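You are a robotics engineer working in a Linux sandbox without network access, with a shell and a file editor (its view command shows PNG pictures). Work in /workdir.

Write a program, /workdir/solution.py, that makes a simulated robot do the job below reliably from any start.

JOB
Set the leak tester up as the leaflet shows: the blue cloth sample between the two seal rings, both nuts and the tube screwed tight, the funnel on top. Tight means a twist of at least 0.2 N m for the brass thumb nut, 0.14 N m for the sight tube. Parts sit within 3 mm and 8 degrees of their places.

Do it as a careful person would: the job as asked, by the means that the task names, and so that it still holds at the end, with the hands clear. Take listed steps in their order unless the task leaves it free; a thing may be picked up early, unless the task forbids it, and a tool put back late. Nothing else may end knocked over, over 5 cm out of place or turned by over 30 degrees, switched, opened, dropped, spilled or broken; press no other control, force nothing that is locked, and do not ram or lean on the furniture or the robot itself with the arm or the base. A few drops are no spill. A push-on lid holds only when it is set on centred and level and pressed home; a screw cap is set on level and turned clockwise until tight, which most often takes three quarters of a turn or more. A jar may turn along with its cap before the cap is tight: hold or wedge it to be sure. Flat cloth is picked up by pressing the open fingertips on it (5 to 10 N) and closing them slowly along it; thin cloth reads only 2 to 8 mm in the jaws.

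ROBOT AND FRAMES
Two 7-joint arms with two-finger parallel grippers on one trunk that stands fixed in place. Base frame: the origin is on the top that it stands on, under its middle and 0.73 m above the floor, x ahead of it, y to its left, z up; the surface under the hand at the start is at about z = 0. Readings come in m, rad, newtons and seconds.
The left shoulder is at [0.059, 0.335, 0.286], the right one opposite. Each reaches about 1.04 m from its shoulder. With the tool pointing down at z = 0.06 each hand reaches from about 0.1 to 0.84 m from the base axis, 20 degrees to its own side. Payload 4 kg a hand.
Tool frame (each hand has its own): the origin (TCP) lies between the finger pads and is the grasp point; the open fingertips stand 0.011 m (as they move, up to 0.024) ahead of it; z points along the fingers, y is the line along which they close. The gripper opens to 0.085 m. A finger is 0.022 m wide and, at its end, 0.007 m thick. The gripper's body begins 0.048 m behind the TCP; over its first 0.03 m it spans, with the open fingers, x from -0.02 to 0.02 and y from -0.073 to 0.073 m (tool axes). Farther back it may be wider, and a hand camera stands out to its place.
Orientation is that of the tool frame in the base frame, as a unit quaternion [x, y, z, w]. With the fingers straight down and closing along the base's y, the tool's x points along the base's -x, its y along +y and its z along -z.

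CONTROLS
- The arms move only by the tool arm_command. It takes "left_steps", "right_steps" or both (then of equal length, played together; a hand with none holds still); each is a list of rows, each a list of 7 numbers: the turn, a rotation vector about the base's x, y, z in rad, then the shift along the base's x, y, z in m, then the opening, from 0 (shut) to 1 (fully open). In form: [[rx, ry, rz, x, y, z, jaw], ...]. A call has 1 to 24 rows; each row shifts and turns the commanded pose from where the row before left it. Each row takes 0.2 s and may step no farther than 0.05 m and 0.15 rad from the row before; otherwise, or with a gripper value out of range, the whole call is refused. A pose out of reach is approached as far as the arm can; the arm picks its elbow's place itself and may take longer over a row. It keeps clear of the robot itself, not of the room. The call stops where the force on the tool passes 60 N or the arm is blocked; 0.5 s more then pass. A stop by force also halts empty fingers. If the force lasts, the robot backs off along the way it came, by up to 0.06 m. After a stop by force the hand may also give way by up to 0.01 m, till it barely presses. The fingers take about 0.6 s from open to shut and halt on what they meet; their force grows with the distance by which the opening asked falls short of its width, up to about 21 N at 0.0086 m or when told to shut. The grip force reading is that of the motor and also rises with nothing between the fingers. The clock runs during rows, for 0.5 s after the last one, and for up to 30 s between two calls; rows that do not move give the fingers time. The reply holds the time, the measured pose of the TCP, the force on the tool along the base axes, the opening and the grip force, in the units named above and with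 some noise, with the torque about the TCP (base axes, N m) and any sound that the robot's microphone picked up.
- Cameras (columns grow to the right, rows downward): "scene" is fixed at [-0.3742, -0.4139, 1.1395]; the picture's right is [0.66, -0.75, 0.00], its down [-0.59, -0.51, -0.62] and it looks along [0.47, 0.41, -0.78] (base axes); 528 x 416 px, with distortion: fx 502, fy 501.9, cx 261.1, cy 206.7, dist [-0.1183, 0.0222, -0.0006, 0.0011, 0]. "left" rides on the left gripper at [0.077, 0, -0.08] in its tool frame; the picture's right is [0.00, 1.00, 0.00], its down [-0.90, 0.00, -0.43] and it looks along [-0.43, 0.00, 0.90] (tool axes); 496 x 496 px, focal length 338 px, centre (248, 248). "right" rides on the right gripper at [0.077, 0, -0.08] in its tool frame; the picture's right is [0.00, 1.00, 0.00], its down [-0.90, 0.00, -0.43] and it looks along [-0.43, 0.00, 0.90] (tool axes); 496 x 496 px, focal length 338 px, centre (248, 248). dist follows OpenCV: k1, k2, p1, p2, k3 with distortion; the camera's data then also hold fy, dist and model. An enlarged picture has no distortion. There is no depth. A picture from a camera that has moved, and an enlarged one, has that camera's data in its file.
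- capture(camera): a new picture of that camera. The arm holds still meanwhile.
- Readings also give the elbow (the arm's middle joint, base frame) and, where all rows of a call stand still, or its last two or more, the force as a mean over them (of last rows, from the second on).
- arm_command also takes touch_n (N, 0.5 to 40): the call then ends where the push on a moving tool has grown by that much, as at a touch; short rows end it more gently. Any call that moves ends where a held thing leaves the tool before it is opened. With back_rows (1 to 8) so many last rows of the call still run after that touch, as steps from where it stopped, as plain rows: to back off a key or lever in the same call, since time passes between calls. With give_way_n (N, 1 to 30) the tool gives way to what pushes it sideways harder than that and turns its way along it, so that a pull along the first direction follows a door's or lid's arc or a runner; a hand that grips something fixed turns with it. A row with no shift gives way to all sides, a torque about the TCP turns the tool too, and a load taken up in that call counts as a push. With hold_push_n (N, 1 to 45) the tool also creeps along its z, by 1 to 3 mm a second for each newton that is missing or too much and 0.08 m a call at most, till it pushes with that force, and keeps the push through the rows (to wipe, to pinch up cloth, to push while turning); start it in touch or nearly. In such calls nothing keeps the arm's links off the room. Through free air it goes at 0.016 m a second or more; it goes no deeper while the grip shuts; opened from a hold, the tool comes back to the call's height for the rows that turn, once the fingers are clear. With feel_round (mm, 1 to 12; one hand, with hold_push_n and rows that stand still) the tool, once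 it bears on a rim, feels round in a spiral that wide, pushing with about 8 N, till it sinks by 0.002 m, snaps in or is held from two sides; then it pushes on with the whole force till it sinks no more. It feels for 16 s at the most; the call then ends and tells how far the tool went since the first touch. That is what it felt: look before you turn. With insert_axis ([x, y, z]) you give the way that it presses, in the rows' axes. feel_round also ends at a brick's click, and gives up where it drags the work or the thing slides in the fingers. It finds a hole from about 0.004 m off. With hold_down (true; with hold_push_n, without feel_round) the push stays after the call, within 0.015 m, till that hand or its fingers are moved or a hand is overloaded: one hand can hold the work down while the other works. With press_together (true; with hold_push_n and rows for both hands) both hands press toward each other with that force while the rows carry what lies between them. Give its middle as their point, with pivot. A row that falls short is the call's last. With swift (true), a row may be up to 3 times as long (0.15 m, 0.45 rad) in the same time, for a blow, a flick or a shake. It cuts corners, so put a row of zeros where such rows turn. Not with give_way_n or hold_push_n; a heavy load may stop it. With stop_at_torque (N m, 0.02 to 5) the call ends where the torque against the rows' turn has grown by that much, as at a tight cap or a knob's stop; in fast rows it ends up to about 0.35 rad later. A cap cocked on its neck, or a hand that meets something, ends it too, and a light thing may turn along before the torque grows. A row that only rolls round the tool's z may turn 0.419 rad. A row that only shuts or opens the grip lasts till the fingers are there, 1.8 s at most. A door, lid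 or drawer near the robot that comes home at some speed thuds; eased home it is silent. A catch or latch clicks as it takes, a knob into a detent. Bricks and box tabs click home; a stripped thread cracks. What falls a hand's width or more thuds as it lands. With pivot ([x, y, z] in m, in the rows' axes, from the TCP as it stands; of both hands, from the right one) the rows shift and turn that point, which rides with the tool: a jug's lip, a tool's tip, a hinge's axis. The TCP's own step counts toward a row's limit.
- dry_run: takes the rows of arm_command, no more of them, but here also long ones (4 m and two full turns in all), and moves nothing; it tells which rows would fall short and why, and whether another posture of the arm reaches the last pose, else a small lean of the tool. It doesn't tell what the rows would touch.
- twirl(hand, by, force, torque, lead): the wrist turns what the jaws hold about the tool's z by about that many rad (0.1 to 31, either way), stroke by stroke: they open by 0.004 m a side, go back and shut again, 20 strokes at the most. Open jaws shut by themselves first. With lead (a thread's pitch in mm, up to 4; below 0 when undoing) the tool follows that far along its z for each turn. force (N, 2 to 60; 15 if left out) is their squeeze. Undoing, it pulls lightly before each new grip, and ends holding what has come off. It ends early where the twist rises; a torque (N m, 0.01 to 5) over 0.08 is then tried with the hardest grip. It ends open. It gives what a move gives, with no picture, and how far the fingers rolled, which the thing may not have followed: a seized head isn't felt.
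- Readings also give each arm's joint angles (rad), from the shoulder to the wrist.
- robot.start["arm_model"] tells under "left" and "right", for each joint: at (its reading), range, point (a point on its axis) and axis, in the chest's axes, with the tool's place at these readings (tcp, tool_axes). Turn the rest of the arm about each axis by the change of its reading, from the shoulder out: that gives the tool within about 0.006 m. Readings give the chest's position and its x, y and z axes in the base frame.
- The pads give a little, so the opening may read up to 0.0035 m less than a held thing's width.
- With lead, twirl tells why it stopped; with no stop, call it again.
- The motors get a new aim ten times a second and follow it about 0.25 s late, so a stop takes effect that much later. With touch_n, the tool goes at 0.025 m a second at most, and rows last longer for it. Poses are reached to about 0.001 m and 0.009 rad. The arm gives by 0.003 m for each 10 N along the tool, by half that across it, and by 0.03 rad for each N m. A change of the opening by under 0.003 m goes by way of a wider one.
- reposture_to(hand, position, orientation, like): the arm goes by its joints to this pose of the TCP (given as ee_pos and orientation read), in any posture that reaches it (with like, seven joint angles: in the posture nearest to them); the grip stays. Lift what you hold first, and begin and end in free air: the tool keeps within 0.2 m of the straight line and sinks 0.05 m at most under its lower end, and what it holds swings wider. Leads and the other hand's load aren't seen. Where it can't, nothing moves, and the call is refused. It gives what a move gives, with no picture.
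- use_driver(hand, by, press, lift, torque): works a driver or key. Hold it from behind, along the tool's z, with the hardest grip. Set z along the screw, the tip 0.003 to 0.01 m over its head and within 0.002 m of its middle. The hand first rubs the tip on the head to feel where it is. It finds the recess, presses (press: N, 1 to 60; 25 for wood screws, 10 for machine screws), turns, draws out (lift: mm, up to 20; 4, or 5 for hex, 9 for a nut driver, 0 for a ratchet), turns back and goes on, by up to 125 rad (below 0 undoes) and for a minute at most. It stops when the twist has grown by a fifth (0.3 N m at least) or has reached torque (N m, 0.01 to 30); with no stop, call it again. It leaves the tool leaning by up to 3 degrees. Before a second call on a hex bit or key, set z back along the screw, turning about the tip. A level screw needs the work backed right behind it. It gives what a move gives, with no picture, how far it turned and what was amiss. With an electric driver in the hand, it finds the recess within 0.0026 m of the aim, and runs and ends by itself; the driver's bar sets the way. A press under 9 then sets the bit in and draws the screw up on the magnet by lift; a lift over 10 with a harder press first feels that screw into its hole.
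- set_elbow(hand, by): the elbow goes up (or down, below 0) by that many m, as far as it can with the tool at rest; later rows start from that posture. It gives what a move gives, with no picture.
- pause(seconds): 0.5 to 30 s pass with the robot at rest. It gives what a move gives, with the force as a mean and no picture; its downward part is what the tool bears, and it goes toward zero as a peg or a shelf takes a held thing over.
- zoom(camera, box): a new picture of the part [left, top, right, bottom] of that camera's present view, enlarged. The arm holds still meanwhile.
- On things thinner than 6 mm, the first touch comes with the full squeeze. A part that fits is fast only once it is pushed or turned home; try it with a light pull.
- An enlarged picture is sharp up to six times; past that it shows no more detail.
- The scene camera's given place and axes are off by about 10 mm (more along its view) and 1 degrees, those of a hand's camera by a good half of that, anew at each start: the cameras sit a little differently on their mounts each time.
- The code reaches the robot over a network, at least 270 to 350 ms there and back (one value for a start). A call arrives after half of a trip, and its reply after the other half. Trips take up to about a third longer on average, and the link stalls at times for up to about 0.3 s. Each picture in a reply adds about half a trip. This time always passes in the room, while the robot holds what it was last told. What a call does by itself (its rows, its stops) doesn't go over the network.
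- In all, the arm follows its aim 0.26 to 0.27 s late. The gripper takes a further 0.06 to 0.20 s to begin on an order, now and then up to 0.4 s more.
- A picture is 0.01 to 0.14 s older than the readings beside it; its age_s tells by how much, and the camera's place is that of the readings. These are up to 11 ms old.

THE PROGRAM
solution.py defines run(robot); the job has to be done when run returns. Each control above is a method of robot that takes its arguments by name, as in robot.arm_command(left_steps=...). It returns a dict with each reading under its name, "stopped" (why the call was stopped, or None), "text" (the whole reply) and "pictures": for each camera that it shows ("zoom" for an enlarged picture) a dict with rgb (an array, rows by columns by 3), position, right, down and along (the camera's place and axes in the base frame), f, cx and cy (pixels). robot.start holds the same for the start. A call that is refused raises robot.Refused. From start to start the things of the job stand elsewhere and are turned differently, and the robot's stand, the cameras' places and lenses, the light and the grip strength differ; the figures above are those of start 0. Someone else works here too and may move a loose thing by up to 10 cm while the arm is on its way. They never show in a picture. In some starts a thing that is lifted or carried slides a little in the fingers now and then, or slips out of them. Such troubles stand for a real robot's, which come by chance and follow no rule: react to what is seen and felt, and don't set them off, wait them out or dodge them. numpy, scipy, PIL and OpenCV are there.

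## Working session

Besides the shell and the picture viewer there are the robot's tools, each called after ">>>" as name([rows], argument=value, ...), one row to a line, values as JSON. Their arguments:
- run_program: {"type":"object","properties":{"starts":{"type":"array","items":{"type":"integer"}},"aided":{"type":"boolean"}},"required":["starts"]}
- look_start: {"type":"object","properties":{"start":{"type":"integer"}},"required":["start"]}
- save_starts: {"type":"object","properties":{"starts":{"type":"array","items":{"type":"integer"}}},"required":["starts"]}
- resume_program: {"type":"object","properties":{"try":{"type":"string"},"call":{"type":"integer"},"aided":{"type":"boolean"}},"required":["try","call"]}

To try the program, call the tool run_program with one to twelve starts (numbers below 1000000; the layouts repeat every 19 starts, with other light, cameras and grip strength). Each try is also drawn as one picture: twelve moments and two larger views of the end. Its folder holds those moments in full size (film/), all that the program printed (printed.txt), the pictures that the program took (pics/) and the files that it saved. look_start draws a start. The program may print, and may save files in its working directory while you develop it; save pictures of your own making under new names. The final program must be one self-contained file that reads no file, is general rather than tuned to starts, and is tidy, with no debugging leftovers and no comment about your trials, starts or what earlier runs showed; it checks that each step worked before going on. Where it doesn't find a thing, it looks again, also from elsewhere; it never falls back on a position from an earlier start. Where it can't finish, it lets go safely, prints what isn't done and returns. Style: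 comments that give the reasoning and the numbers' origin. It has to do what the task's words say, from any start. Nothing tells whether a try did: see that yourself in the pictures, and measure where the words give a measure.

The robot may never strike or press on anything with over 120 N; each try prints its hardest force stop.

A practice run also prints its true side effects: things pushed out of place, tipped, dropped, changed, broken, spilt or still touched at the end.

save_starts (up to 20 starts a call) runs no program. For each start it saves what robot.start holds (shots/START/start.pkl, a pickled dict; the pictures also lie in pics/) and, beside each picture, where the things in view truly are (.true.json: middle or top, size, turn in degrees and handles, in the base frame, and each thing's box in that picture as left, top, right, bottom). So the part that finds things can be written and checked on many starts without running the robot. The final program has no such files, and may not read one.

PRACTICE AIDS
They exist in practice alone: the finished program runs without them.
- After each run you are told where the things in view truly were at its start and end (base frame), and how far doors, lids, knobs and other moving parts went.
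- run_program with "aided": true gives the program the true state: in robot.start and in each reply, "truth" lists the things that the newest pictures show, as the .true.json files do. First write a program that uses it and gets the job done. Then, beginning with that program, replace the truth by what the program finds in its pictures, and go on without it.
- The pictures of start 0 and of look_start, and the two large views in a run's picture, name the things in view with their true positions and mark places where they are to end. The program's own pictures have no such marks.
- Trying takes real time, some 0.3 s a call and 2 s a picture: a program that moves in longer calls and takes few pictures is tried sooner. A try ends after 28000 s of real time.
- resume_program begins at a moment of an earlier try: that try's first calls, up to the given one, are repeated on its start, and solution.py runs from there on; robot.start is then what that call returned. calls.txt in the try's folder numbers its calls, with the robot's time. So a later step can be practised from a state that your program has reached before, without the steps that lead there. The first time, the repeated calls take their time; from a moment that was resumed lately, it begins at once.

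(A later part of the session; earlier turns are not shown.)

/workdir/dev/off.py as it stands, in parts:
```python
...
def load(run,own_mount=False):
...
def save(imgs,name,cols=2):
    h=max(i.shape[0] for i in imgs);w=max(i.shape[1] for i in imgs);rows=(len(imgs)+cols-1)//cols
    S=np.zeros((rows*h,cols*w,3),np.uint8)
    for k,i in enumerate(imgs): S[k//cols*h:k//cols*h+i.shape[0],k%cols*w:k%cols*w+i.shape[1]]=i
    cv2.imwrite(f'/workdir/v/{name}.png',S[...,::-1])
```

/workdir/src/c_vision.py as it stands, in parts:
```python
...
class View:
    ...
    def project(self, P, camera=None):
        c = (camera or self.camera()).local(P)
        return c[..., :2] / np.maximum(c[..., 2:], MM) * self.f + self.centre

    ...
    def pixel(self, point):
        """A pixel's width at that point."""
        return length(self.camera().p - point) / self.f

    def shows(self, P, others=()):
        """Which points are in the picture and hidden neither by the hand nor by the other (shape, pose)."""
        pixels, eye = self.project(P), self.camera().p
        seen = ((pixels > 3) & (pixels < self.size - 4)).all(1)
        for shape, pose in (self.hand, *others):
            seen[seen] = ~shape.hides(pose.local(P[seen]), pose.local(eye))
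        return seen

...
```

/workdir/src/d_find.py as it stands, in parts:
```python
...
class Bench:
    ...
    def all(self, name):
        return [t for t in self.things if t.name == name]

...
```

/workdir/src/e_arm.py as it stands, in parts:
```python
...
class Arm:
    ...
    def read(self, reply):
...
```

```bash
cd /workdir && cat dev/devlog.py dev/main.py mk.sh build.py pr.sh dev/v3.py dev/off.py dev/ed.py; ./pr.sh 014_start58
```

```text
import pickle, traceback
LOG=[];TAG=['']
TRUE={}
NAMES={'tester base':'base','brass thumb nut':'thumb nut','tester leaflet':'leaflet'}
def spy(robot):
    """wraps the robot so that the truth of every reply is kept"""
    class Spy:
        start=robot.start;Refused=robot.Refused;calls=0;clock=0
        def __getattr__(s,n):
            def call(**k):
                r=getattr(robot,n)(**k);Spy.calls+=1;Spy.clock=r.get('clock',Spy.clock)
                if 'truth' in r and r['pictures']: TRUTHS.append((len(LOG),r['truth']))
                return r
            return call
    TRUTHS.append((0,robot.start.get('truth',[])))
    return Spy()
TRUTHS=[]
def dump():
    for l in LOG:
        l['picture']=dict(l['picture']);l['picture']['rgb']=cv2.imencode('.png',l['picture']['rgb'])[1]
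    pickle.dump((LOG,TRUTHS),open('log.pkl','wb'))
def dev(*a): print(*a, end=' | ')


NOTES=[]
def run(robot):
    robot=spy(robot)
    np.set_printoptions(suppress=True,linewidth=200,legacy='1.25')
    job=Job(robot)
    try: job.run()
    except BaseException: NOTES.append(traceback.format_exc()[-400:]); print(traceback.format_exc())
    print('\n'+' '*800+'fitted',len(job.fitted),'tight',len(job.tight),'; '.join(NOTES))
    dump()
#!/bin/bash
cd /workdir; python3 build.py src/a_geom.py src/b_parts.py src/c_vision.py src/d_find.py src/e_arm.py src/f_plan.py src/g_job.py dev/devlog.py ${@:-dev/main.py}
import sys,re
files=sys.argv[1:]
final='--final' in files
files=[f for f in files if f!='--final']
txt=''.join(open(f).read() for f in files)
if final: txt=''.join(l for l in txt.splitlines(True) if not l.rstrip().endswith('# DEV'))
open('solution.py','w').write(txt)
compile(txt,'solution.py','exec')
#!/bin/bash
# pr.sh RUN : printed.txt made short
grep -a -v '^$' runs/$1/printed.txt | sed -E 's/STOP stopped in row ([0-9]+) \((left|right) hand\): the force on the tool changed[^|]*/TOUCH\1 /g; s/the twist at the wrist rose[a-z ]*/TIGHT /g; s/\(array\(//g; s/  +/ /g; s/\[ /[/g; s/ \]/]/g; s/-0\.0 /0 /g; s/DRY (left|right) [a-z]+ hand would fall short: row[s]? [0-9, ]+/DRY /g; s/; another posture[^|]*//g'
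# crops round a point from a run's logged views: RUN x y z halfwidth
exec(open('/workdir/dev/off.py').read())
run=sys.argv[1];p=np.array(list(map(float,sys.argv[2:5])));hw=float(sys.argv[5]);n=int(sys.argv[6]) if len(sys.argv)>6 else 8
views,things=load(f'/workdir/runs/{run}',True)
c=[v for v in views if v.shows(p[None]+np.array([(0,0,0),(.02,0,0),(-.02,0,0),(0,.02,0),(0,-.02,0)])).all()]
ims=[]
for v in sorted(c,key=lambda v:v.pixel(p))[:n]:
    u=v.project(p);h=hw/v.pixel(p);M=np.array([[200/h,0,200-u[0]*200/h],[0,200/h,200-u[1]*200/h]])
    im=cv2.warpAffine(v.rgb,M,(400,400),flags=cv2.INTER_CUBIC);cv2.putText(im,f'{v.i} {v.tag} {v.side}',(5,15),0,.5,(255,255,0),1);ims.append(im)
save(ims,'a',4)
# offline helpers: exec the src modules, load logs
import pickle,glob,sys,os,time,json
for f in ['a_geom','b_parts','c_vision','d_find']:
    if os.path.exists(f'/workdir/src/{f}.py'): exec(compile(open(f'/workdir/src/{f}.py').read(),f'src/{f}.py','exec'))
NAMES={'tester base':'base','brass thumb nut':'thumb nut','tester leaflet':'leaflet'}
np.set_printoptions(precision=2,suppress=True,linewidth=170)
def load(run,own_mount=False):
    LOG,TR=pickle.load(open(f'{run}/log.pkl','rb'))[:2]
    mounts={'left':np.zeros(6),'right':np.zeros(6)};out=[]
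    for i,l in enumerate(LOG):
        p=dict(l['picture']);p['rgb']=cv2.imdecode(p['rgb'],1)
        v=View(p,Pose(*l['pose']),l['gap'],l['mount'].copy() if own_mount else mounts[l['side']])
        v.tag=l['tag'];v.side=l['side'];v.i=i;v.tool=Pose(*l['pose']);v.gap=l['gap'];v.logged=l['mount']
        v.truth=[t for k,ts in TR if k==i for t in ts]
        out.append(v)
    things={}
    for k,ts in TR:
        for t in ts: things.setdefault((NAMES.get(t['name'],t['name']),tuple(np.round(t['centre'],2))),t)
    return out,[(k[0],t) for k,t in things.items()]
def tpose(name,t):
    return level(*t['centre'][:2],t['foot_top_z'][0],np.radians(t['yaw']))
def draw(view,bodies,pose,scale=2,img=None,col=(255,0,0),others=(),spacing=5):
    if img is None: img=cv2.resize(view.rgb,None,fx=scale,fy=scale,interpolation=cv2.INTER_CUBIC)
    P,px,n=outline(view,bodies,pose,others,spacing)
    for p in px: cv2.circle(img,tuple(int(round(c)) for c in (p+.5)*scale-.5),1 if scale>1 else 0,col,-1)
    return img
def save(imgs,name,cols=2):
    h=max(i.shape[0] for i in imgs);w=max(i.shape[1] for i in imgs);rows=(len(imgs)+cols-1)//cols
    S=np.zeros((rows*h,cols*w,3),np.uint8)
    for k,i in enumerate(imgs): S[k//cols*h:k//cols*h+i.shape[0],k%cols*w:k%cols*w+i.shape[1]]=i
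    cv2.imwrite(f'/workdir/v/{name}.png',S[...,::-1])
class Ed:
    def __init__(s,f): s.p='/workdir/src/'+f+'.py' if '/' not in f else f; s.s=open(s.p).read()
    def rep(s,a,b):
        assert s.s.count(a)==1,(s.s.count(a),a)
        s.s=s.s.replace(a,b); s.save()
    def between(s,a,b,new):
        i=s.s.index(a);j=s.s.index(b,i) if b else len(s.s)
        s.s=s.s[:i]+new+s.s[j:]; s.save()
    def save(s): open(s.p,'w').write(s.s)
find leaflet [[0.59 , 0.065, 0.135]), 0.5, 1.17)] | find base [[0.176, 0.101, 0.051]), 1.0, 1.08)] | calib left 8 [-7.3 1.4 1.7 0.7 -3. -10.5] 0.85 | SHORT [75. -45. 5.] clock: 86.5
left_ee_pos: [0.2116, 0.5722, 0.3023]
left_orientation: [1.0, -0.001, 0.002, 0.0]
left_contact_force: [-0.4, -0.3, 0.3]
left_moment: [0 | DRY (row 1: joint 1 at its end (1 is at the shoulder); short by 0.026 m and 0.017 rad| DRY (row 6: joint 1 at its end (1 is at the shoulder); short by 0.017 m and 0.017 rad| DRY (row 3: joint 1 at its end (1 is at the shoulder); short by 0.018 m and 0.017 rad| DRY (row 8: joint 1 at its end (1 is at the shoulder); short by 0.007 m and 0.0 rad| DRY (row 5: joint 1 at its end (1 is at the shoulder); short by 0.027 m and 0.017 rad| DRY (row 10: joint 1 at its end (1 is at the shoulder); short by 0.026 m and 0.017 rad| DRY (row 1: joint 1 at its end (1 is at the shoulder); short by 0.019 m and 0.07 rad| DRY (row 1: joint 1 at its end (1 is at the shoulder); short by 0.022 m and 0.07 rad| DRY (row 3: joint 1 at its end (1 is at the shoulder); short by 0.019 m and 0.07 rad| DRY (row 3: joint 1 at its end (1 is at the shoulder); short by 0.02 m and 0.07 rad| DRY (row 4: joint 1 at its end (1 is at the shoulder); short by 0.015 m and 0.052 rad| DRY (row 4: joint 1 at its end (1 is at the shoulder); short by 0.013 m and 0.035 rad| DRY (row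 1: joint 1 at its end (1 is at the shoulder); short by 0.016 m and 0.087 rad| DRY (row 1: joint 1 at its end (1 is at the shoulder); short by 0.019 m and 0.087 rad| DRY (row 3: joint 1 at its end (1 is at the shoulder); short by 0.014 m and 0.07 rad| DRY (row 3: joint 1 at its end (1 is at the shoulder); short by 0.01 m and 0.035 rad| DRY (row 4: joint 1 at its end (1 is at the shoulder); short by 0.01 m and 0.052 rad| DRY (row 5: joint 1 at its end (1 is at the shoulder); short by 0.01 m and 0.035 rad| DRY (row 1: joint 1 at its end (1 is at the shoulder); short by 0.008 m and 0.052 rad| DRY (row 5: joint 1 at its end (1 is at the shoulder); short by 0.011 m and 0.035 rad| DRY (row 3: joint 1 at its end (1 is at the shoulder); short by 0.003 m and 0.017 rad| DRY (row 7: joint 1 at its end (1 is at the shoulder); short by 0.005 m and 0.017 rad| DRY (row 5: joint 1 at its end (1 is at the shoulder); short by 0.006 m and 0.052 rad| DRY (row 8: joint 1 at its end (1 is at the shoulder); short by 0.004 m and 0.017 rad| DRY (row 1: joint 1 at its end (1 is at the shoulder); short by 0.009 m and 0.087 rad| DRY (row 5: joint 1 at its end (1 is at the shoulder); short by 0.014 m and 0.052 rad| DRY (row 3: joint 1 at its end (1 is at the shoulder); short by 0.006 m and 0.052 rad| DRY (row 7: joint 1 at its end (1 is at the shoulder); short by 0.006 m and 0.035 rad| DRY (row 5: joint 1 at its end (1 is at the shoulder); short by 0.011 m and 0.087 rad| DRY (row 9: joint 1 at its end (1 is at the shoulder); short by 0.026 m and 0.087 rad| DRY (row 2: joint 1 at its end (1 is at the shoulder); short by 0.009 m and 0.052 rad| DRY (row 4: joint 1 at its end (1 is at the shoulder); short by 0.006 m and 0.07 rad| DRY (row 4: joint 1 at its end (1 is at the shoulder); short by 0.004 m and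 0.035 rad| DRY (row 8: joint 1 at its end (1 is at the shoulder); short by 0.027 m and 0.07 rad| DRY (row 6: joint 1 at its end (1 is at the shoulder); short by 0.013 m and 0.087 rad| DRY (row 8: joint 1 at its end (1 is at the shoulder); short by 0.001 m and 0.07 rad| DRY (row 3: joint 1 at its end (1 is at the shoulder); short by 0.005 m and 0.052 rad| DRY (row 8: joint 1 at its end (1 is at the shoulder); short by 0.022 m and 0.087 rad| DRY (row 6: joint 1 at its end (1 is at the shoulder); short by 0.01 m and 0.087 rad| DRY (row 10: joint 1 at its end (1 is at the shoulder); short by 0.017 m and 0.07 rad| DRY (row 7: joint 1 at its end (1 is at the shoulder); short by 0.008 m and 0.07 rad| DRY (row 11: joint 1 at its end (1 is at the shoulder); short by 0.013 m and 0.052 rad| DRY (row 2: joint 1 at its end (1 is at the shoulder); short by 0.022 m and 0.087 rad| DRY (row 3: joint 1 at its end (1 is at the shoulder); short by 0.009 m and 0.07 rad| DRY (row 4: joint 1 at its end (1 is at the shoulder); short by 0.017 m and 0.07 rad| DRY (row 5: joint 1 at its end (1 is at the shoulder); short by 0.004 m and 0.052 rad| DRY (row 5: joint 1 at its end (1 is at the shoulder); short by 0.013 m and 0.052 rad| DRY (row 7: joint 1 at its end (1 is at the shoulder); short by 0.005 m and 0.07 rad| DRY (row 4: joint 1 at its end (1 is at the shoulder); short by 0.005 m and 0.035 rad| DRY (row 8: joint 1 at its end (1 is at the shoulder); short by 0.02 m and 0.052 rad| DRY (row 7: joint 1 at its end (1 is at the shoulder); short by 0.011 m and 0.07 rad| DRY (row 10: joint 1 at its end (1 is at the shoulder); short by 0.017 m and 0.052 rad| DRY (row 8: joint 1 at its end (1 is at the shoulder); short by 0.008 m and 0.052 rad| DRY (row 11: joint 1 at its end (1 is at the shoulder);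 short by 0.013 m and 0.035 rad| DRY (row 9: joint 1 at its end (1 is at the shoulder); short by 0.004 m and 0.035 rad| DRY (row 13: joint 1 at its end (1 is at the shoulder); short by 0.013 m and 0.052 rad| DRY (row 12: joint 1 at its end (1 is at the shoulder); short by 0.004 m and 0.052 rad| calib right 7 [-4.6 3.1 -0.4 9.4 -5. 1.8] 0.89 | find parts board [[0.264, -0.269, 0.014]), 1.0, 1.06)] | find pinned plate [[0.22 , 0.318, 0.01]), 1.0, 1.03)] | find socket plate [[0.579, 0.369, 0.01]), 1.0, 1.02)] | find funnel [[0.284, -0.323, 0.034]), 1.0, 1.33)] | find sample hoop [[0.23 , -0.256, 0.019]), 1.0, 1.15)] | find seal ring [[0.205, -0.321, 0.019]), 1.0, 0.99), [0.254, -0.189, 0.019]), 1.0, 0.96)] | find thumb nut [[0.435, 0.21 , 0.007]), 1.0, 1.1), [0.421, 0.15 , 0.007]), 1.0, 1.08)] | find sight tube [[0.324, -0.189, 0.078]), 1.0, 1.18)] | find drip cup [[0.373, -0.077, 0.013]), 1.0, 1.09)] | find spacer post [[0.445, -0.113, 0.02]), 1.0, 1.07), [0.362, 0.305, 0.02]), 1.0, 0.99)] | 
228 drip cup right cost 0.4 lean 0.0 | found [0. 0.1 0.] z 0.0 [0. -0. 1.] 0.79 | gap 40.8 [0. -0.3 0.4] [0.3 0.2 0.2] | DRY (row 5: joint 1 at its end (1 is at the shoulder); short by 0.012 m and 0.052 rad| DRY (row 6: joint 1 at its end (1 is at the shoulder); short by 0.014 m and 0.052 rad| DRY (row 6: joint 1 at its end (1 is at the shoulder); short by 0.007 m and 0.035 rad| DRY (row 8: joint 1 at its end (1 is at the shoulder); short by 0.026 m and 0.105 rad| DRY (row 8: joint 1 at its end (1 is at the shoulder); short by 0.027 m and 0.105 rad| DRY (row 9: joint 1 at its end (1 is at the shoulder); short by 0.007 m and 0.035 rad| drip cup: the right hand finds no way to [0.17 0.11 0.15]
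DRY (row 2: joint 1 at its end (1 is at the shoulder); short by 0.01 m and 0.017 rad| DRY (row 3: joint 1 at its end (1 is at the shoulder); short by 0.01 m and 0.017 rad| DRY (row 4: joint 1 at its end (1 is at the shoulder); short by 0.006 m and 0.017 rad| DRY (row 6: joint 1 at its end (1 is at the shoulder); short by 0.018 m and 0.035 rad| DRY (row 6: joint 1 at its end (1 is at the shoulder); short by 0.027 m and 0.035 rad| DRY (row 8: joint 1 at its end (1 is at the shoulder); short by 0.023 m and 0.035 rad| drip cup: the right hand finds no way to [0.17 0.11 0.15]
DRY (row 3: joint 1 at its end (1 is at the shoulder); short by 0.013 m and 0.017 rad| DRY (row 6: joint 1 at its end (1 is at the shoulder); short by 0.017 m and 0.017 rad| DRY (row 3: joint 1 at its end (1 is at the shoulder); short by 0.008 m and 0.017 rad| DRY (row 6: joint 1 at its end (1 is at the shoulder); short by 0.009 m and 0.017 rad| DRY (row 3: joint 1 at its end (1 is at the shoulder); short by 0.03 m and 0.07 rad| DRY (row 6: joint 1 at its end (1 is at the shoulder); short by 0.027 m and 0.035 rad| drip cup: the right hand finds no way to [0.32 -0. 0.07]
DRY (row 3: joint 1 at its end (1 is at the shoulder); short by 0.007 m and 0.035 rad| DRY (row 6: joint 1 at its end (1 is at the shoulder); short by 0.011 m and 0.052 rad| DRY (row 3: joint 1 at its end (1 is at the shoulder); short by 0.004 m and 0.017 rad| DRY (row 6: joint 1 at its end (1 is at the shoulder); short by 0.006 m and 0.035 rad| DRY (row 3: joint 1 at its end (1 is at the shoulder); short by 0.004 m and 0.017 rad| DRY (row 7: joint 1 at its end (1 is at the shoulder); short by 0.011 m and 0.07 rad| drip cup: the right hand finds no way to [0.17 0.11 0.15]
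DRY (row 6: joint 1 at its end (1 is at the shoulder); short by 0.026 m and 0.035 rad| DRY (row 8: joint 1 at its end (1 is at the shoulder); short by 0.006 m and 0.0 rad| DRY (row 4: joint 1 at its end (1 is at the shoulder); short by 0.004 m and 0.0 rad| DRY (row 7: joint 1 at its end (1 is at the shoulder); short by 0.012 m and 0.017 rad| DRY (row 5: joint 1 at its end (1 is at the shoulder); short by 0.02 m and 0.035 rad| DRY (row 7: joint 1 at its end (1 is at the shoulder); short by 0.005 m and 0.0 rad| drip cup: the right hand finds no way to [0.32 -0.03 0.07]
DRY (row 3: joint 1 at its end (1 is at the shoulder); short by 0.009 m and 0.035 rad| DRY (row 5: joint 1 at its end (1 is at the shoulder); short by 0.006 m and 0.017 rad| DRY (row 3: joint 1 at its end (1 is at the shoulder); short by 0.024 m and 0.07 rad| DRY (row 6: joint 1 at its end (1 is at the shoulder); short by 0.026 m and 0.087 rad| DRY (row 3: joint 1 at its end (1 is at the shoulder); short by 0.023 m and 0.07 rad| DRY (row 6: joint 1 at its end (1 is at the shoulder); short by 0.021 m and 0.07 rad| drip cup: the right hand finds no way to [0.17 0.11 0.15]
DRY (row 4: joint 1 at its end (1 is at the shoulder); short by 0.007 m and 0.0 rad| DRY (row 7: joint 1 at its end (1 is at the shoulder); short by 0.016 m and 0.017 rad| DRY (row 4: joint 1 at its end (1 is at the shoulder); short by 0.005 m and 0.0 rad| DRY (row 7: joint 1 at its end (1 is at the shoulder); short by 0.009 m and 0.017 rad| DRY (row 4: joint 1 at its end (1 is at the shoulder); short by 0.026 m and 0.035 rad| DRY (row 6: joint 1 at its end (1 is at the shoulder); short by 0.003 m and 0.0 rad| drip cup: the right hand finds no way to [0.35 0.05 0.07]
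DRY (row 5: joint 1 at its end (1 is at the shoulder); short by 0.014 m and 0.087 rad| DRY (row 10: joint 1 at its end (1 is at the shoulder); short by 0.015 m and 0.087 rad| DRY (row 5: joint 1 at its end (1 is at the shoulder); short by 0.013 m and 0.087 rad| DRY (row 10: joint 1 at its end (1 is at the shoulder); short by 0.01 m and 0.052 rad| DRY (row 5: joint 1 at its end (1 is at the shoulder); short by 0.013 m and 0.087 rad| DRY (row 10: joint 1 at its end (1 is at the shoulder); short by 0.005 m and 0.035 rad| drip cup: the right hand finds no way to [0.17 0.11 0.15]
DRY (row 8: joint 1 at its end (1 is at the shoulder); short by 0.005 m and 0.0 rad| DRY (row 11: joint 1 at its end (1 is at the shoulder); short by 0.011 m and 0.017 rad| DRY (row 8: joint 1 at its end (1 is at the shoulder); short by 0.02 m and 0.017 rad| DRY (row 11: joint 1 at its end (1 is at the shoulder); short by 0.024 m and 0.017 rad| DRY (row 9: joint 1 at its end (1 is at the shoulder); short by 0.028 m and 0.017 rad| hold [0. -0.2 0.4] 0.68 | press 0.5 [-0.2 0.1 1.8] | 
419 drip cup right cost 0.6 lean 0.0 | found [-0.4 -0. 0.] z 0.0 [-0. -0. 1.] 0.73 | gap 40.2 [-0.7 -0.5 1.] [0.5 -0.3 1.1] | hold [0.6 -0.4 0.4] 0.63 | tester [-0. -0.3] -0.002 0.93 | press 15.4 [-0.4 -1.2 4.9] | seated [0.2 1.1] 0.78 | 
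500 spacer post right cost 0.1 lean 0.0 | found [0.2 -0.5 0.] z 0.0 [0. -0. 1.] 0.62 | gap 17.8 [0.4 -0.3 0.] [0.2 0.6 0.] | STOP stopped in row 11 (right hand): the held thing left the tool; the commanded pose is now the measured | spacer post: the fingers are empty
find spacer post [[0.362, 0.305, 0.02]), 1.0, 0.99), [0.379, 0.006, 0.009]), 0.0, 0.86)] | 
561 spacer post left cost 0.4 lean 0.0 | found [0.8 -0.1 0.] z 0.0 [0. -0. 1.] 0.75 | gap 18.2 [0.2 1.3 -0.1] [0.1 -0.8 0.3] | hold [-0.1 -0.1 0.2] 0.72 | tester [-0.5 0.5] 0.002 0.78 | press 15.3 [-0.4 0. 4.5] | seated [0.6 -0.5] 0.91 | 
695 spacer post right relay cost 5.5 lean -0.9 | found [3.1 -4.8 0.] z 8.9 [0.84 0.55 0.] 0.7 | gap 17.9 [0.3 0.2 0.2] [-0.7 -0.5 -0.1] | hold [0.1 -0.5 -0.3] 0.75 | press 0.2 [-0.2 0.4 5.] | 
782 spacer post right cost 0.1 lean 0.0 | found [0.1 0. 0.] z 0.0 [-0. -0. 1.] 0.65 | gap 18.2 [0.2 0. 0.3] [0.2 0. 1.] | hold [-0.1 -0.3 0.1] 0.74 | tester [0.4 0.1] 0.004 0.85 | press 15.0 [-0.4 -0.3 3.1] | seated [-0.3 0.5] 0.93 | 
876 pinned plate right cost 1.4 lean 0.0 | found [0.1 0.3 0.] z 0.0 [0. 0. 1.] 0.87 | gap 55.8 [-0.2 0.3 -0.2] [-0.6 0.4 0.6] | tester [0. -0.4] -0.004 0.7 | STOP stopped in row 7 (right hand): the held thing left the tool; the commanded pose is now the measured | pinned plate: the fingers are empty
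find pinned plate [] | find pinned plate [] | find pinned plate [] | Stopped: the pinned plate is nowhere to be seen
Not done: fit the pinned plate, fit the seal ring, fit the sample hoop, fit the seal ring, fit the socket plate, fit the thumb nut, fit the thumb nut, fit the sight tube, fit the funnel, tighten the thumb nut, tighten the thumb nut, tighten the sight tube
 fitted 3 tight 0 300 right hand finds no way to [0.17 0.11 0.15]; 310 right hand finds no way to [0.17 0.11 0.15]; 320 right hand finds no way to [0.32 -0. 0.07]; 331 right hand finds no way to [0.17 0.11 0.15]; 343 right hand finds no way to [0.32 -0.03 0.07]; 353 right hand finds no way to [0.17 0.11 0.15]; 363 right hand finds no way to [0.35 0.05 0.07]; 374 right hand finds no way to [0.17 0.11 0.15]; 543 fingers are empty; 931 fingers are empty
```

```bash
cd /workdir && ls runs/014_start58 && head -c 1500 runs/014_start58/calls.txt; python3 - <<'E'
import pickle,glob
s=pickle.load(open(sorted(glob.glob('shots/*/start.pkl'))[0],'rb'))
for k,v in s['arm_model']['right'].items(): print(k,v)
E
for r in runs/014_start*; do echo $r $(grep -ao 'DRY' $r/printed.txt | wc -l) $(grep -ao 'joint [0-9] at its end' $r/printed.txt | sort | uniq -c | tr '\n' ' '); done
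```

```text
calls.txt
film
film.png
log.pkl
pics
printed.txt
solution.py
1 4.8 s dry_run
2 10.4 s arm_command
3 12.9 s arm_command
4 13.3 s dry_run
5 19.0 s arm_command
6 23.0 s arm_command
7 23.4 s capture
8 24.0 s dry_run
9 27.3 s arm_command
10 27.7 s capture
11 28.2 s dry_run
12 32.3 s arm_command
13 32.6 s dry_run
14 37.9 s arm_command
15 38.2 s capture
16 38.8 s dry_run
17 42.0 s arm_command
18 42.4 s capture
19 42.9 s dry_run
20 46.2 s arm_command
21 46.5 s capture
22 50.3 s dry_run
23 55.1 s arm_command
24 55.5 s zoom
25 56.0 s dry_run
26 59.7 s arm_command
27 60.0 s zoom
28 60.5 s dry_run
29 64.2 s arm_command
30 64.5 s zoom
31 65.1 s dry_run
32 68.8 s arm_command
33 69.1 s zoom
34 71.2 s dry_run
35 77.1 s arm_command
36 78.8 s arm_command
37 79.3 s dry_run
38 85.1 s arm_command
39 86.5 s arm_command
40 86.9 s dry_run
41 87.2 s dry_run
42 87.6 s dry_run
43 88.0 s dry_run
44 88.4 s dry_run
45 88.8 s dry_run
46 89.3 s dry_run
47 89.7 s dry_run
48 90.1 s dry_run
49 90.5 s dry_run
50 90.9 s dry_run
51 91.3 s dry_run
52 91.8 s dry_run
53 92.1 s dry_run
54 92.5 s dry_run
55 92.9 s dry_run
56 93.3 s dry_run
57 93.7 s dry_run
58 94.2 s dry_run
59 94.5 s dry_run
60 94.9 s dry_run
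61 95.2 s dry_run
62 95.6 s dry_run
63 96.0 s dry_run
64 96.5 s dry_run
65 96.8 s dry_run
66 97.2 s dry_run
67 97.6 s dry_run
68 97.9 s dry_run
69 98.3 s dry_run
70 98.7 s dry_run
71 101.3 s arm_command
72 101.7 s zoom
73 102.3 s dry_run
74 102.6 s dry_run
75 103.0 s dry_run
76 103.3 s dry_run
77 103.7 s dry_run
78 104.1 s dry_run
79 104.6 s dry_run
80 105.0 s dry_run
81 at [-0.07749, 0.33475, -0.7285, 1.49121, 0.22375, 1.40045, 2.48064]
range [[-3.05433, 3.05433], [-2.19911, 2.19911], [-3.05433, 3.05433], [0.03491, 2.53073], [-3.05433, 3.05433], [-2.04204, 2.04204], [-3.05433, 3.05433]]
point [[0.06, -0.33, -0.1283], [0.0596, -0.3354, 0.0], [0.128, -0.3471, 0.1987], [0.1933, -0.3474, 0.3988], [0.3518, -0.2161, 0.365], [0.434, -0.1519, 0.347], [0.434, -0.1517, 0.1796]]
axis [[0.0, 0.0, 1.0], [0.0774, 0.997, 0.0], [-0.3275, 0.0254, -0.9445], [-0.5692, 0.7926, 0.2187], [-0.7778, -0.6053, 0.1692], [-0.6141, 0.7892, 0.0001], [-0.0002, -0.0002, 1.0]]
slides [False, False, False, False, False, False, False]
tcp [0.434, -0.1517, 0.0375]
tool_axes [[-1.0, -0.0003, -0.0002], [-0.0003, 1.0, 0.0002], [0.0002, 0.0002, -1.0]]
runs/014_start40 0
runs/014_start41 0
runs/014_start43 0
runs/014_start44 0
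runs/014_start46 0
runs/014_start48 0
runs/014_start49 0
runs/014_start50 0
runs/014_start52 0
runs/014_start53 0
runs/014_start58 110 110 joint 1 at its end
runs/014_start61 0
```

```bash
cd /workdir && ./pr.sh 014_start43 | cut -c1-700; for r in runs/01[1-3]_start*; do echo $r $(grep -ao 'DRY' $r/printed.txt | wc -l) $(grep -ao 'joint [0-9] at its end' $r/printed.txt | sort | uniq -c | tr '\n' ' '); done
```

```text
find leaflet [[0.606, 0.028, 0.135]), 0.5, 1.2)] | find base [[0.24 , 0.126, 0.051]), 1.0, 1.12)] | calib left 8 [1.8 -2.9 -10.1 -10.8 5.8 -8.3] 0.84 | calib right 7 [3.4 -5.7 -0.3 -2.1 -5.7 -3.5] 0.88 | find parts board [[0.298, -0.178, 0.014]), 1.0, 1.18)] | find pinned plate [[0.335, 0.358, 0.01]), 1.0, 1.04)] | find socket plate [[0.464, 0.374, 0.01]), 1.0, 1.01)] | find funnel [[0.308, -0.283, 0.03]), 1.0, 1.34)] | find sample hoop [[0.263, -0.167, 0.019]), 1.0, 1.19)] | find seal ring [[0.284, -0.1 , 0.019]), 1.0, 1.05), [0.243, -0.234, 0.019]), 1.0, 1.02)] | find thumb nut [[0.461, 0.14 , 0.007]), 1.0, 1.12), [0.478, 0.243, 0.007]), 1.0, 1.11)] | find sight tube [[0.383, -0.004, 0.015
171 drip cup left cost 0.3 lean 0.0 | found [0. -0.2 0.] z 0.0 [0. -0. 1.] 0.79 | gap 40.1 [0. 0. -0.2] [-0.5 -0.3 0.3] | hold [0.9 0.3 0.2] 0.59 | tester [-0.1 -0.] 0.001 0.87 | press 15.0 [-1. 0.4 7.2] | seated [-0.5 -0.8] 0.79 | 
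288 spacer post right cost 0.4 lean 0.0 | found [0.3 -0.1 -0.3] z -0.3 [0.01 0.01 1.] 0.7 | gap 17.7 [0. 0.3 -0.5] [-0.2 0.2 -0.2] | spacer post: the right hand finds no way to [0.25 0.07 0.16]
hold [-0.1 0.4 0.2] 0.81 | tester [-0.5 0.4] 0.002 0.79 | press 15.3 [-0.5 -0.8 4.7] | seated [0.5 0.4] 0.9 | 
400 spacer post right cost 0.4 lean 0.0 | found [0.9 0.5 0.] z 0.0 [0. -0. 1.] 0.69 | gap 17.8 [0.1 -0.1 0.1] [-0.1 -0.3 -1.] | spacer post: the right hand finds no way to [0.23 0.19 0.16]
hold [-0.2 0.3 0.1] 0.49 | slid [0.2 0.3 0.7] -0.01 0.58 | tester [0.3 -0.4] -0.002 0.76 | press 15.0 [-1.3 -1. 3.6] | seated [0.1 0.5] 0.94 | 
474 pinned plate left cost 1.3 lean 0.0 | found [0.1 -0.1 0.] z 0.0 [-0. 0. 1.] 0.89 | gap 56.1 [-0.4 0.2 0.4] [-0.9 -1.1 1.3] | tester [0. -0.] -0.001 0.82 | hold [0. 0.3 -0.3] 0.76 | press 55.0 [0. -0.2 3.1] | seated [0.8 -0.4] 0.87 | 
574 seal ring left cost 0.3 lean 0.0 | found [0.1 -0.1 0.] z 16.0 [0. -0. 1.] 0.67 | gap 43.8 [-0.4 0.1 -0.7] [0. -0.7 0.6] | hold [-0.8 0.3 0.1] 0.66 | tester [0.4 0.4] -0.000 0.72 | press 64.3 [-0.1 0.5 3.4] | seated [0. -0.3] 0.91 | 
676 sample hoop left cost 0.3 lean 0.0 | found [0.4 0.2 0.] z 16.0 [0. -0. 1.] 0.96 | gap 43.1 [-0.8 -0.1 -0.8] [0.1 0. -0.1] | hold [-0. 0.2 0.1] 0.77 | tester [-0.1 0.] -0.000 0.77 | press 69.4 [-0.4 0.5 7.] | seated [-0.9 -0.7] 0.98 | 
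766 seal ring left cost 0.3 lean 0.0 | found [0.1 -0.1 0.] z 16.0 [0. -0. 1.] 0.81 | gap 43.3 [-0.1 0.1 0.5] [0.6 -0.8 0.] | hold [-0.5 0.2 0.2] 0.7 | tester [-0.2 -0.1] -0.001 0.81 | press 72.9 [-1.6 0.6 7.1] | seated [0.1 -0.7] 0.9 | 
841 socket plate left cost 0.1 lean 0.0 | found [0.1 0.2 0.] z 0.0 [0. -0. 1.] 0.79 | gap 56.0 [0.3 -0.6 -1.] [-0.3 -0.1 0.3] | tester [0. -0.4] 0.002 0.82 | hold [-0. 0.2 -0.1] 0.75 | press 78.8 [0.3 1.2 4.2] | seated [0.6 -0.4] 0.83 | 
933 thumb nut left cost 0.0 lean 0.0 | found [1. 0.1 0.] z 0.0 [0. -0. 1.] 0.4 | gap 26.9 [-0.1 -0.4 0.2] [-0.1 0.2 -0.2] | hold [-0.4 0.2 -0.2] 0.53 | tester [0.3 0.3] 0.000 0.66 | press 93.4 [-0.2 1.2 3.6] | twirl 91.1/90.9 16.8 6 | twirl 89.3/88.4 15.7 6 | twirl 88.8/87.8 4.0 3 | seated [-0.1 -0.9] 0.79 | 
1185 thumb nut right cost 0.8 lean 0.0 | found [0.4 0.5 0.] z 0.0 [0. -0. 1.] 0.47 | gap 26.7 [0.1 -0.2 0.2] [0.1 0.3 0.4] | hold [-0.6 0.3 -0.1] 0.44 | tester [-1.1 -0.3] -0.004 0.78 | press 93.9 [-0.8 -2.4 4.1] | twirl 91.6/91.1 15.9 6 | twirl 89.3/89.0 13.1 5 | twirl 88.2/87.4 TIGHT 10.0 6 | seated [0.7 0.6] 0.79 | 
1464 tighten right | found [1. 0.8 0.] z 87.8 [-0. 0. 1.] 0.48 | twirl 87.9/87.5 TIGHT 1.7 3 | seated [-0.3 0.5] 0.8 | 
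1521 tighten right | found [-0.3 -0.8 0.] z 87.4 [0. 0. 1.] 0.45 | twirl 86.5/87.3 TIGHT 0.5 2 | seated [0.5 0.2] 0.83 | 
1565 sight tube right relay cost 4.7 lean -0.9 | found [0.3 -0.2 0.] z 15.0 [0.29 0.96 0.] 0.64 | gap 28.6 [-0.1 -0.2 0.2] [-0.5 -0.8 -0.6] | hold [-0.2 0.3 -0.2] 0.56 | press 0.5 [-1. -0.4 4.3] | 
1624 sight tube right cost 0.0 lean 0.0 | found [0.4 0.5 0.] z 0.0 [0. -0. 1.] 0.71 | gap 29.1 [-0.4 -0. -0.3] [0. 0.4 0.7] | hold [-0.9 0.1 0.1] 0.73 | tester [0.3 0.] -0.001 0.63 | press 93.8 [-0.8 1.5 4.2] | twirl 90.6/88.5 15.9 6 | twirl 89.9/87.8 TIGHT 2.5 3 | seated [-0.1 0.3] 0.89 | 
1793 funnel left cost 0.3 lean 0.0 | found [0. 0. 0.] z 8.0 [0. -0. 1.] 0.89 | gap 53.7 [-0.3 0.3 0.5] [-0.1 0. 0.4] | tester [-0.1 -0.4] 0.004 0.75 | hold [0.4 0.3 0.1] 0.76 | press 211.6 [-1.1 0.6 4.5] | seated [0.5 -0.2] 0.96 | tester [-0. 0.2] -0.004 0.81 | The leak tester is set up.
 fitted 12 tight 3 341 right hand finds no way to [0.25 0.07 0.16]; 432 right hand finds no way to [0.23 0.19 0.16]
runs/011_start20 0
runs/011_start22 0
runs/011_start23 0
runs/011_start24 0
runs/011_start25 0
runs/011_start26 0
runs/011_start27 0
runs/011_start29 0
runs/011_start30 0
runs/011_start32 0
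runs/011_start34 0
runs/011_start36 0
runs/012_start1 0
runs/012_start13 0
runs/012_start2 0
runs/012_start4 0
runs/012_start5 0
runs/012_start7 0
runs/013_start38 0
runs/013_start39 0
runs/013_start42 0
runs/013_start45 1
runs/013_start47 0
runs/013_start51 0
```

```bash
cd /workdir && python3 - <<'E'
import re,collections,glob
for r in sorted(glob.glob('runs/014_start*')):
    try: L=[l.split() for l in open(r+'/calls.txt')]
    except: continue
    t0=0;T=collections.Counter();N=collections.Counter()
    for l in L:
        t=float(l[1]);T[l[3]]+=t-t0;N[l[3]]+=1;t0=t
    print(r,round(t0),{k:(N[k],round(T[k])) for k in T})
E
python3 dev/v3.py 014_start58 0.19 0.179 0.018 0.13 8
```

```text
runs/014_start41 1990 {'dry_run': (79, 127), 'arm_command': (400, 1264), 'capture': (14, 8), 'zoom': (70, 72), 'twirl': (10, 519)}
runs/014_start43 1924 {'dry_run': (77, 169), 'arm_command': (347, 1178), 'capture': (14, 11), 'zoom': (68, 76), 'twirl': (10, 490)}
runs/014_start46 1974 {'dry_run': (73, 186), 'arm_command': (388, 1224), 'capture': (12, 9), 'zoom': (68, 76), 'twirl': (10, 478)}
runs/014_start48 2122 {'dry_run': (82, 186), 'arm_command': (395, 1337), 'capture': (14, 11), 'zoom': (71, 80), 'twirl': (10, 507)}
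runs/014_start52 2040 {'dry_run': (85, 179), 'arm_command': (397, 1278), 'capture': (16, 9), 'zoom': (73, 79), 'twirl': (10, 495)}
runs/014_start58 1249 {'dry_run': (191, 371), 'arm_command': (226, 805), 'capture': (38, 42), 'zoom': (31, 31)}
runs/014_start61 1994 {'dry_run': (82, 167), 'arm_command': (373, 1254), 'capture': (14, 10), 'zoom': (71, 73), 'twirl': (10, 489)}
```

View /workdir/v/a.png

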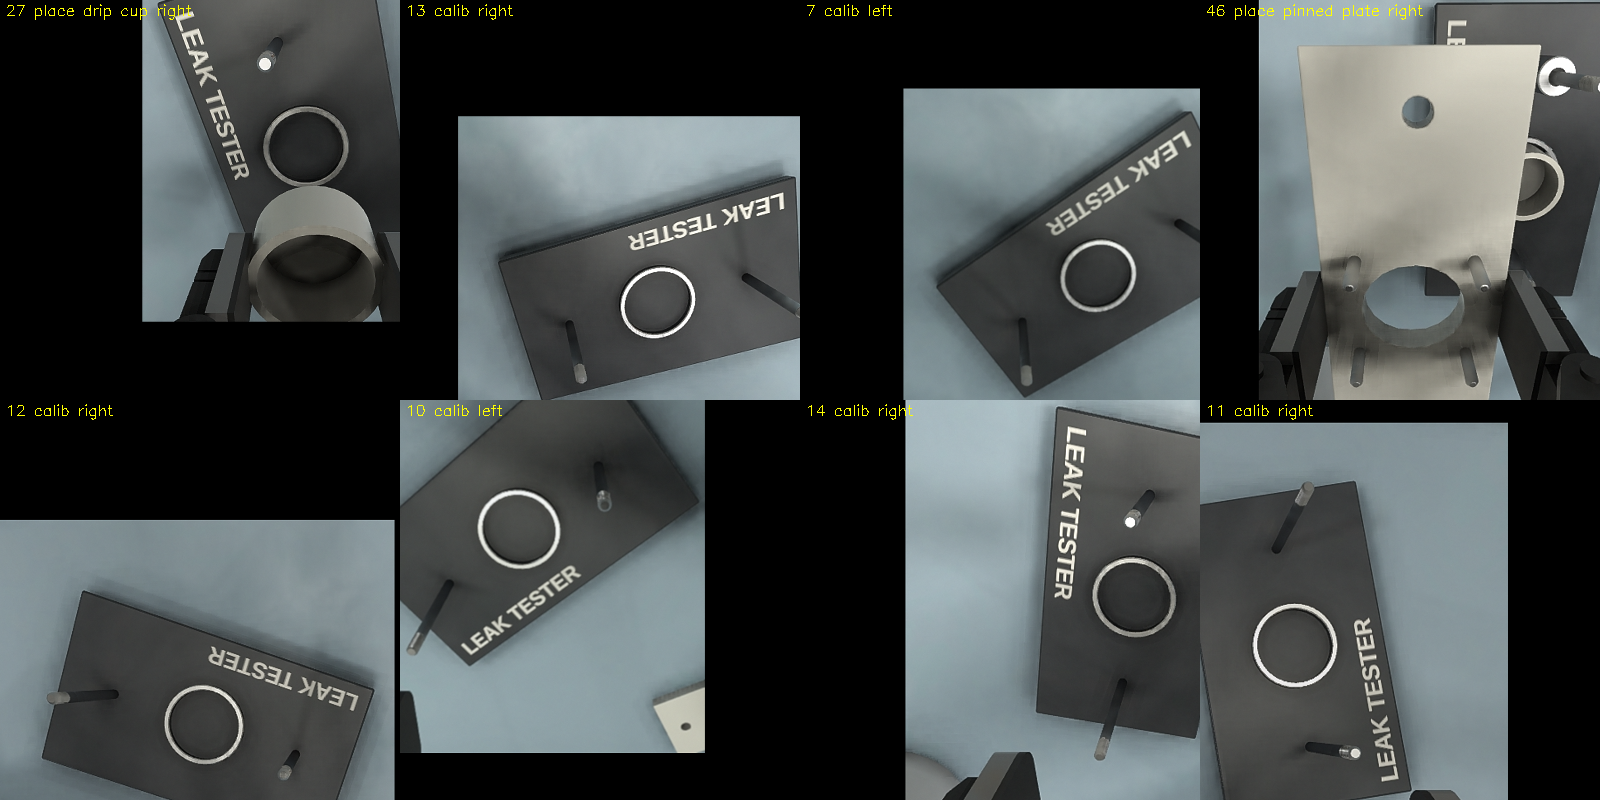

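```bash
cd /workdir && ls runs/014_start58/film | head -20; python3 - <<'E'
exec(open('/workdir/dev/off.py').read())
views,things=load('/workdir/runs/014_start58',True)
print([(v.i,v.tag,v.side) for v in views][-32:])
p=np.array([0.19,0.179,0.018]);hw=.13
c=[v for v in views if v.tag=='seek' and v.i>40 and v.shows(p[None]).all()]
ims=[]
for v in sorted(c,key=lambda v:v.pixel(p))[:8]:
    u=v.project(p);h=hw/v.pixel(p);M=np.array([[200/h,0,200-u[0]*200/h],[0,200/h,200-u[1]*200/h]])
    im=cv2.warpAffine(v.rgb,M,(400,400),flags=cv2.INTER_CUBIC);cv2.putText(im,f'{v.i} {v.tag} {v.side}',(5,15),0,.5,(255,255,0),1);ims.append(im)
save(ims,'b',4)
E
```

```text
00_0s.png
01_46s.png
02_91s.png
03_134s.png
04_194s.png
05_292s.png
06_411s.png
07_588s.png
08_815s.png
09_956s.png
10_1123s.png
11_1249s.png
[(39, 'place spacer post', 'right'), (40, 'pick spacer post', 'right'), (41, 'pick spacer post', 'right'), (42, 'place spacer post', 'right'), (43, 'place spacer post', 'right'), (44, 'pick pinned plate', 'right'), (45, 'pick pinned plate', 'right'), (46, 'place pinned plate', 'right'), (47, 'seek', 'right'), (48, 'seek', 'right'), (49, 'seek', 'right'), (50, 'seek', 'right'), (51, 'seek', 'left'), (52, 'seek', 'left'), (53, 'seek', 'left'), (54, 'seek', 'left'), (55, 'seek', 'left'), (56, 'seek', 'left'), (57, 'seek', 'left'), (58, 'seek', 'right'), (59, 'seek', 'right'), (60, 'seek', 'right'), (61, 'seek', 'right'), (62, 'seek', 'right'), (63, 'seek', 'left'), (64, 'seek', 'left'), (65, 'seek', 'left'), (66, 'seek', 'left'), (67, 'seek', 'left'), (68, 'seek', 'left'), (69, 'seek', 'right'), (70, 'seek', 'right')]
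```

View /workdir/v/b.png

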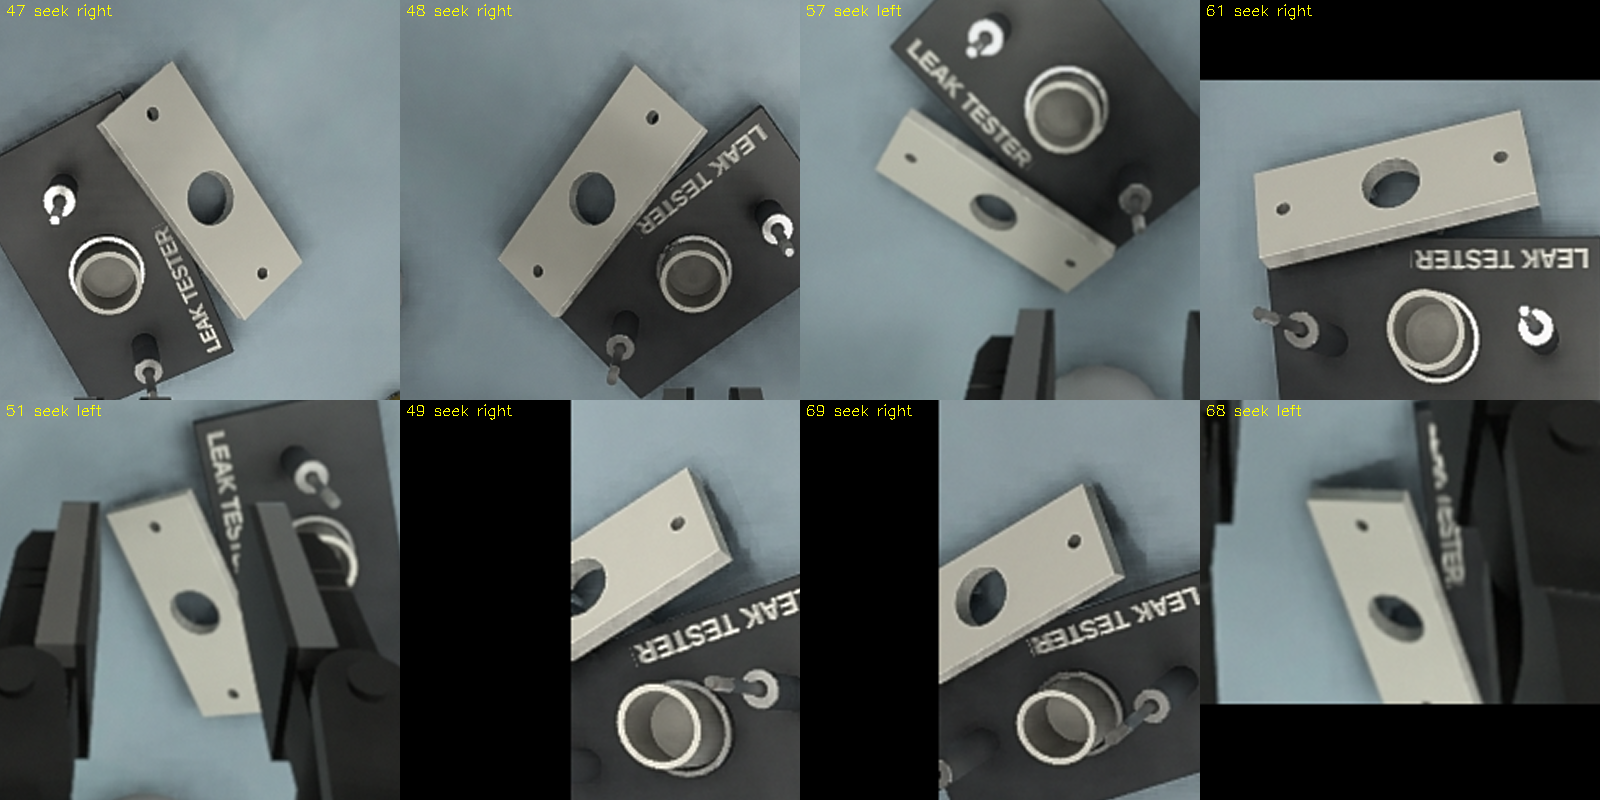

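```bash
cd /workdir && for r in runs/01[234]_start*; do [ -s $r/printed.txt ] || continue; echo "== $r"; ./pr.sh $(basename $r) | grep -a -A2 'empty\|left the tool' | grep -ao '[a-z ]*: the fingers are empty\|stopped in row [0-9]* ([a-z]* hand): the held thing left\|^find [a-z ]* \[.*\]\|slid [^|]*' | cut -c1-150; done
```

```text
== runs/012_start1
== runs/012_start13
== runs/012_start2
== runs/012_start4
== runs/012_start5
== runs/012_start7
stopped in row 1 (left hand): the held thing left
stopped in row 1 (left hand): the held thing left
== runs/013_start38
stopped in row 8 (right hand): the held thing left
 drip cup: the fingers are empty
find drip cup [[0.295, 0.284, 0.013]), 1.0, 1.05)]
slid [1. -0.5 0.7] -0.01 0.65 
slid [0.3 -0.5 0.6] 0.0 0.73 
stopped in row 23 (right hand): the held thing left
 pinned plate: the fingers are empty
find seal ring [[0.279, -0.222, 0.019]), 1.0, 0.99), [0.25 , -0.087, 0.019]), 1.0, 0.98)]
== runs/013_start39
== runs/013_start42
 spacer post: the fingers are empty
find spacer post [[0.173, 0.269, 0.02]), 1.0, 1.02)]
 spacer post: the fingers are empty
find spacer post [[0.174, 0.269, 0.02]), 1.0, 1.07)]
slid [-1.2 0.2 -2.3] -0.03 0.66 
== runs/013_start45
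stopped in row 7 (left hand): the held thing left
 pinned plate: the fingers are empty
find pinned plate [[0.575, 0.35 , 0.01]), 1.0, 1.07)]
slid [0.2 -0.2 0.3] 0.0 0.78 
== runs/013_start47
== runs/013_start51
== runs/014_start40
== runs/014_start41
 socket plate: the fingers are empty
find socket plate [[0.337, 0.482, 0.01]), 1.0, 1.01)]
== runs/014_start43
== runs/014_start44
== runs/014_start46
== runs/014_start48
== runs/014_start49
== runs/014_start50
== runs/014_start52
 pinned plate: the fingers are empty
find pinned plate [[0.232, 0.451, 0.011]), 1.0, 1.1)]
== runs/014_start53
== runs/014_start58
stopped in row 11 (right hand): the held thing left
 spacer post: the fingers are empty
find spacer post [[0.362, 0.305, 0.02]), 1.0, 0.99), [0.379, 0.006, 0.009]), 0.0, 0.86)]
stopped in row 7 (right hand): the held thing left
 pinned plate: the fingers are empty
find pinned plate [] | find pinned plate [] | find pinned plate []
== runs/014_start61
```

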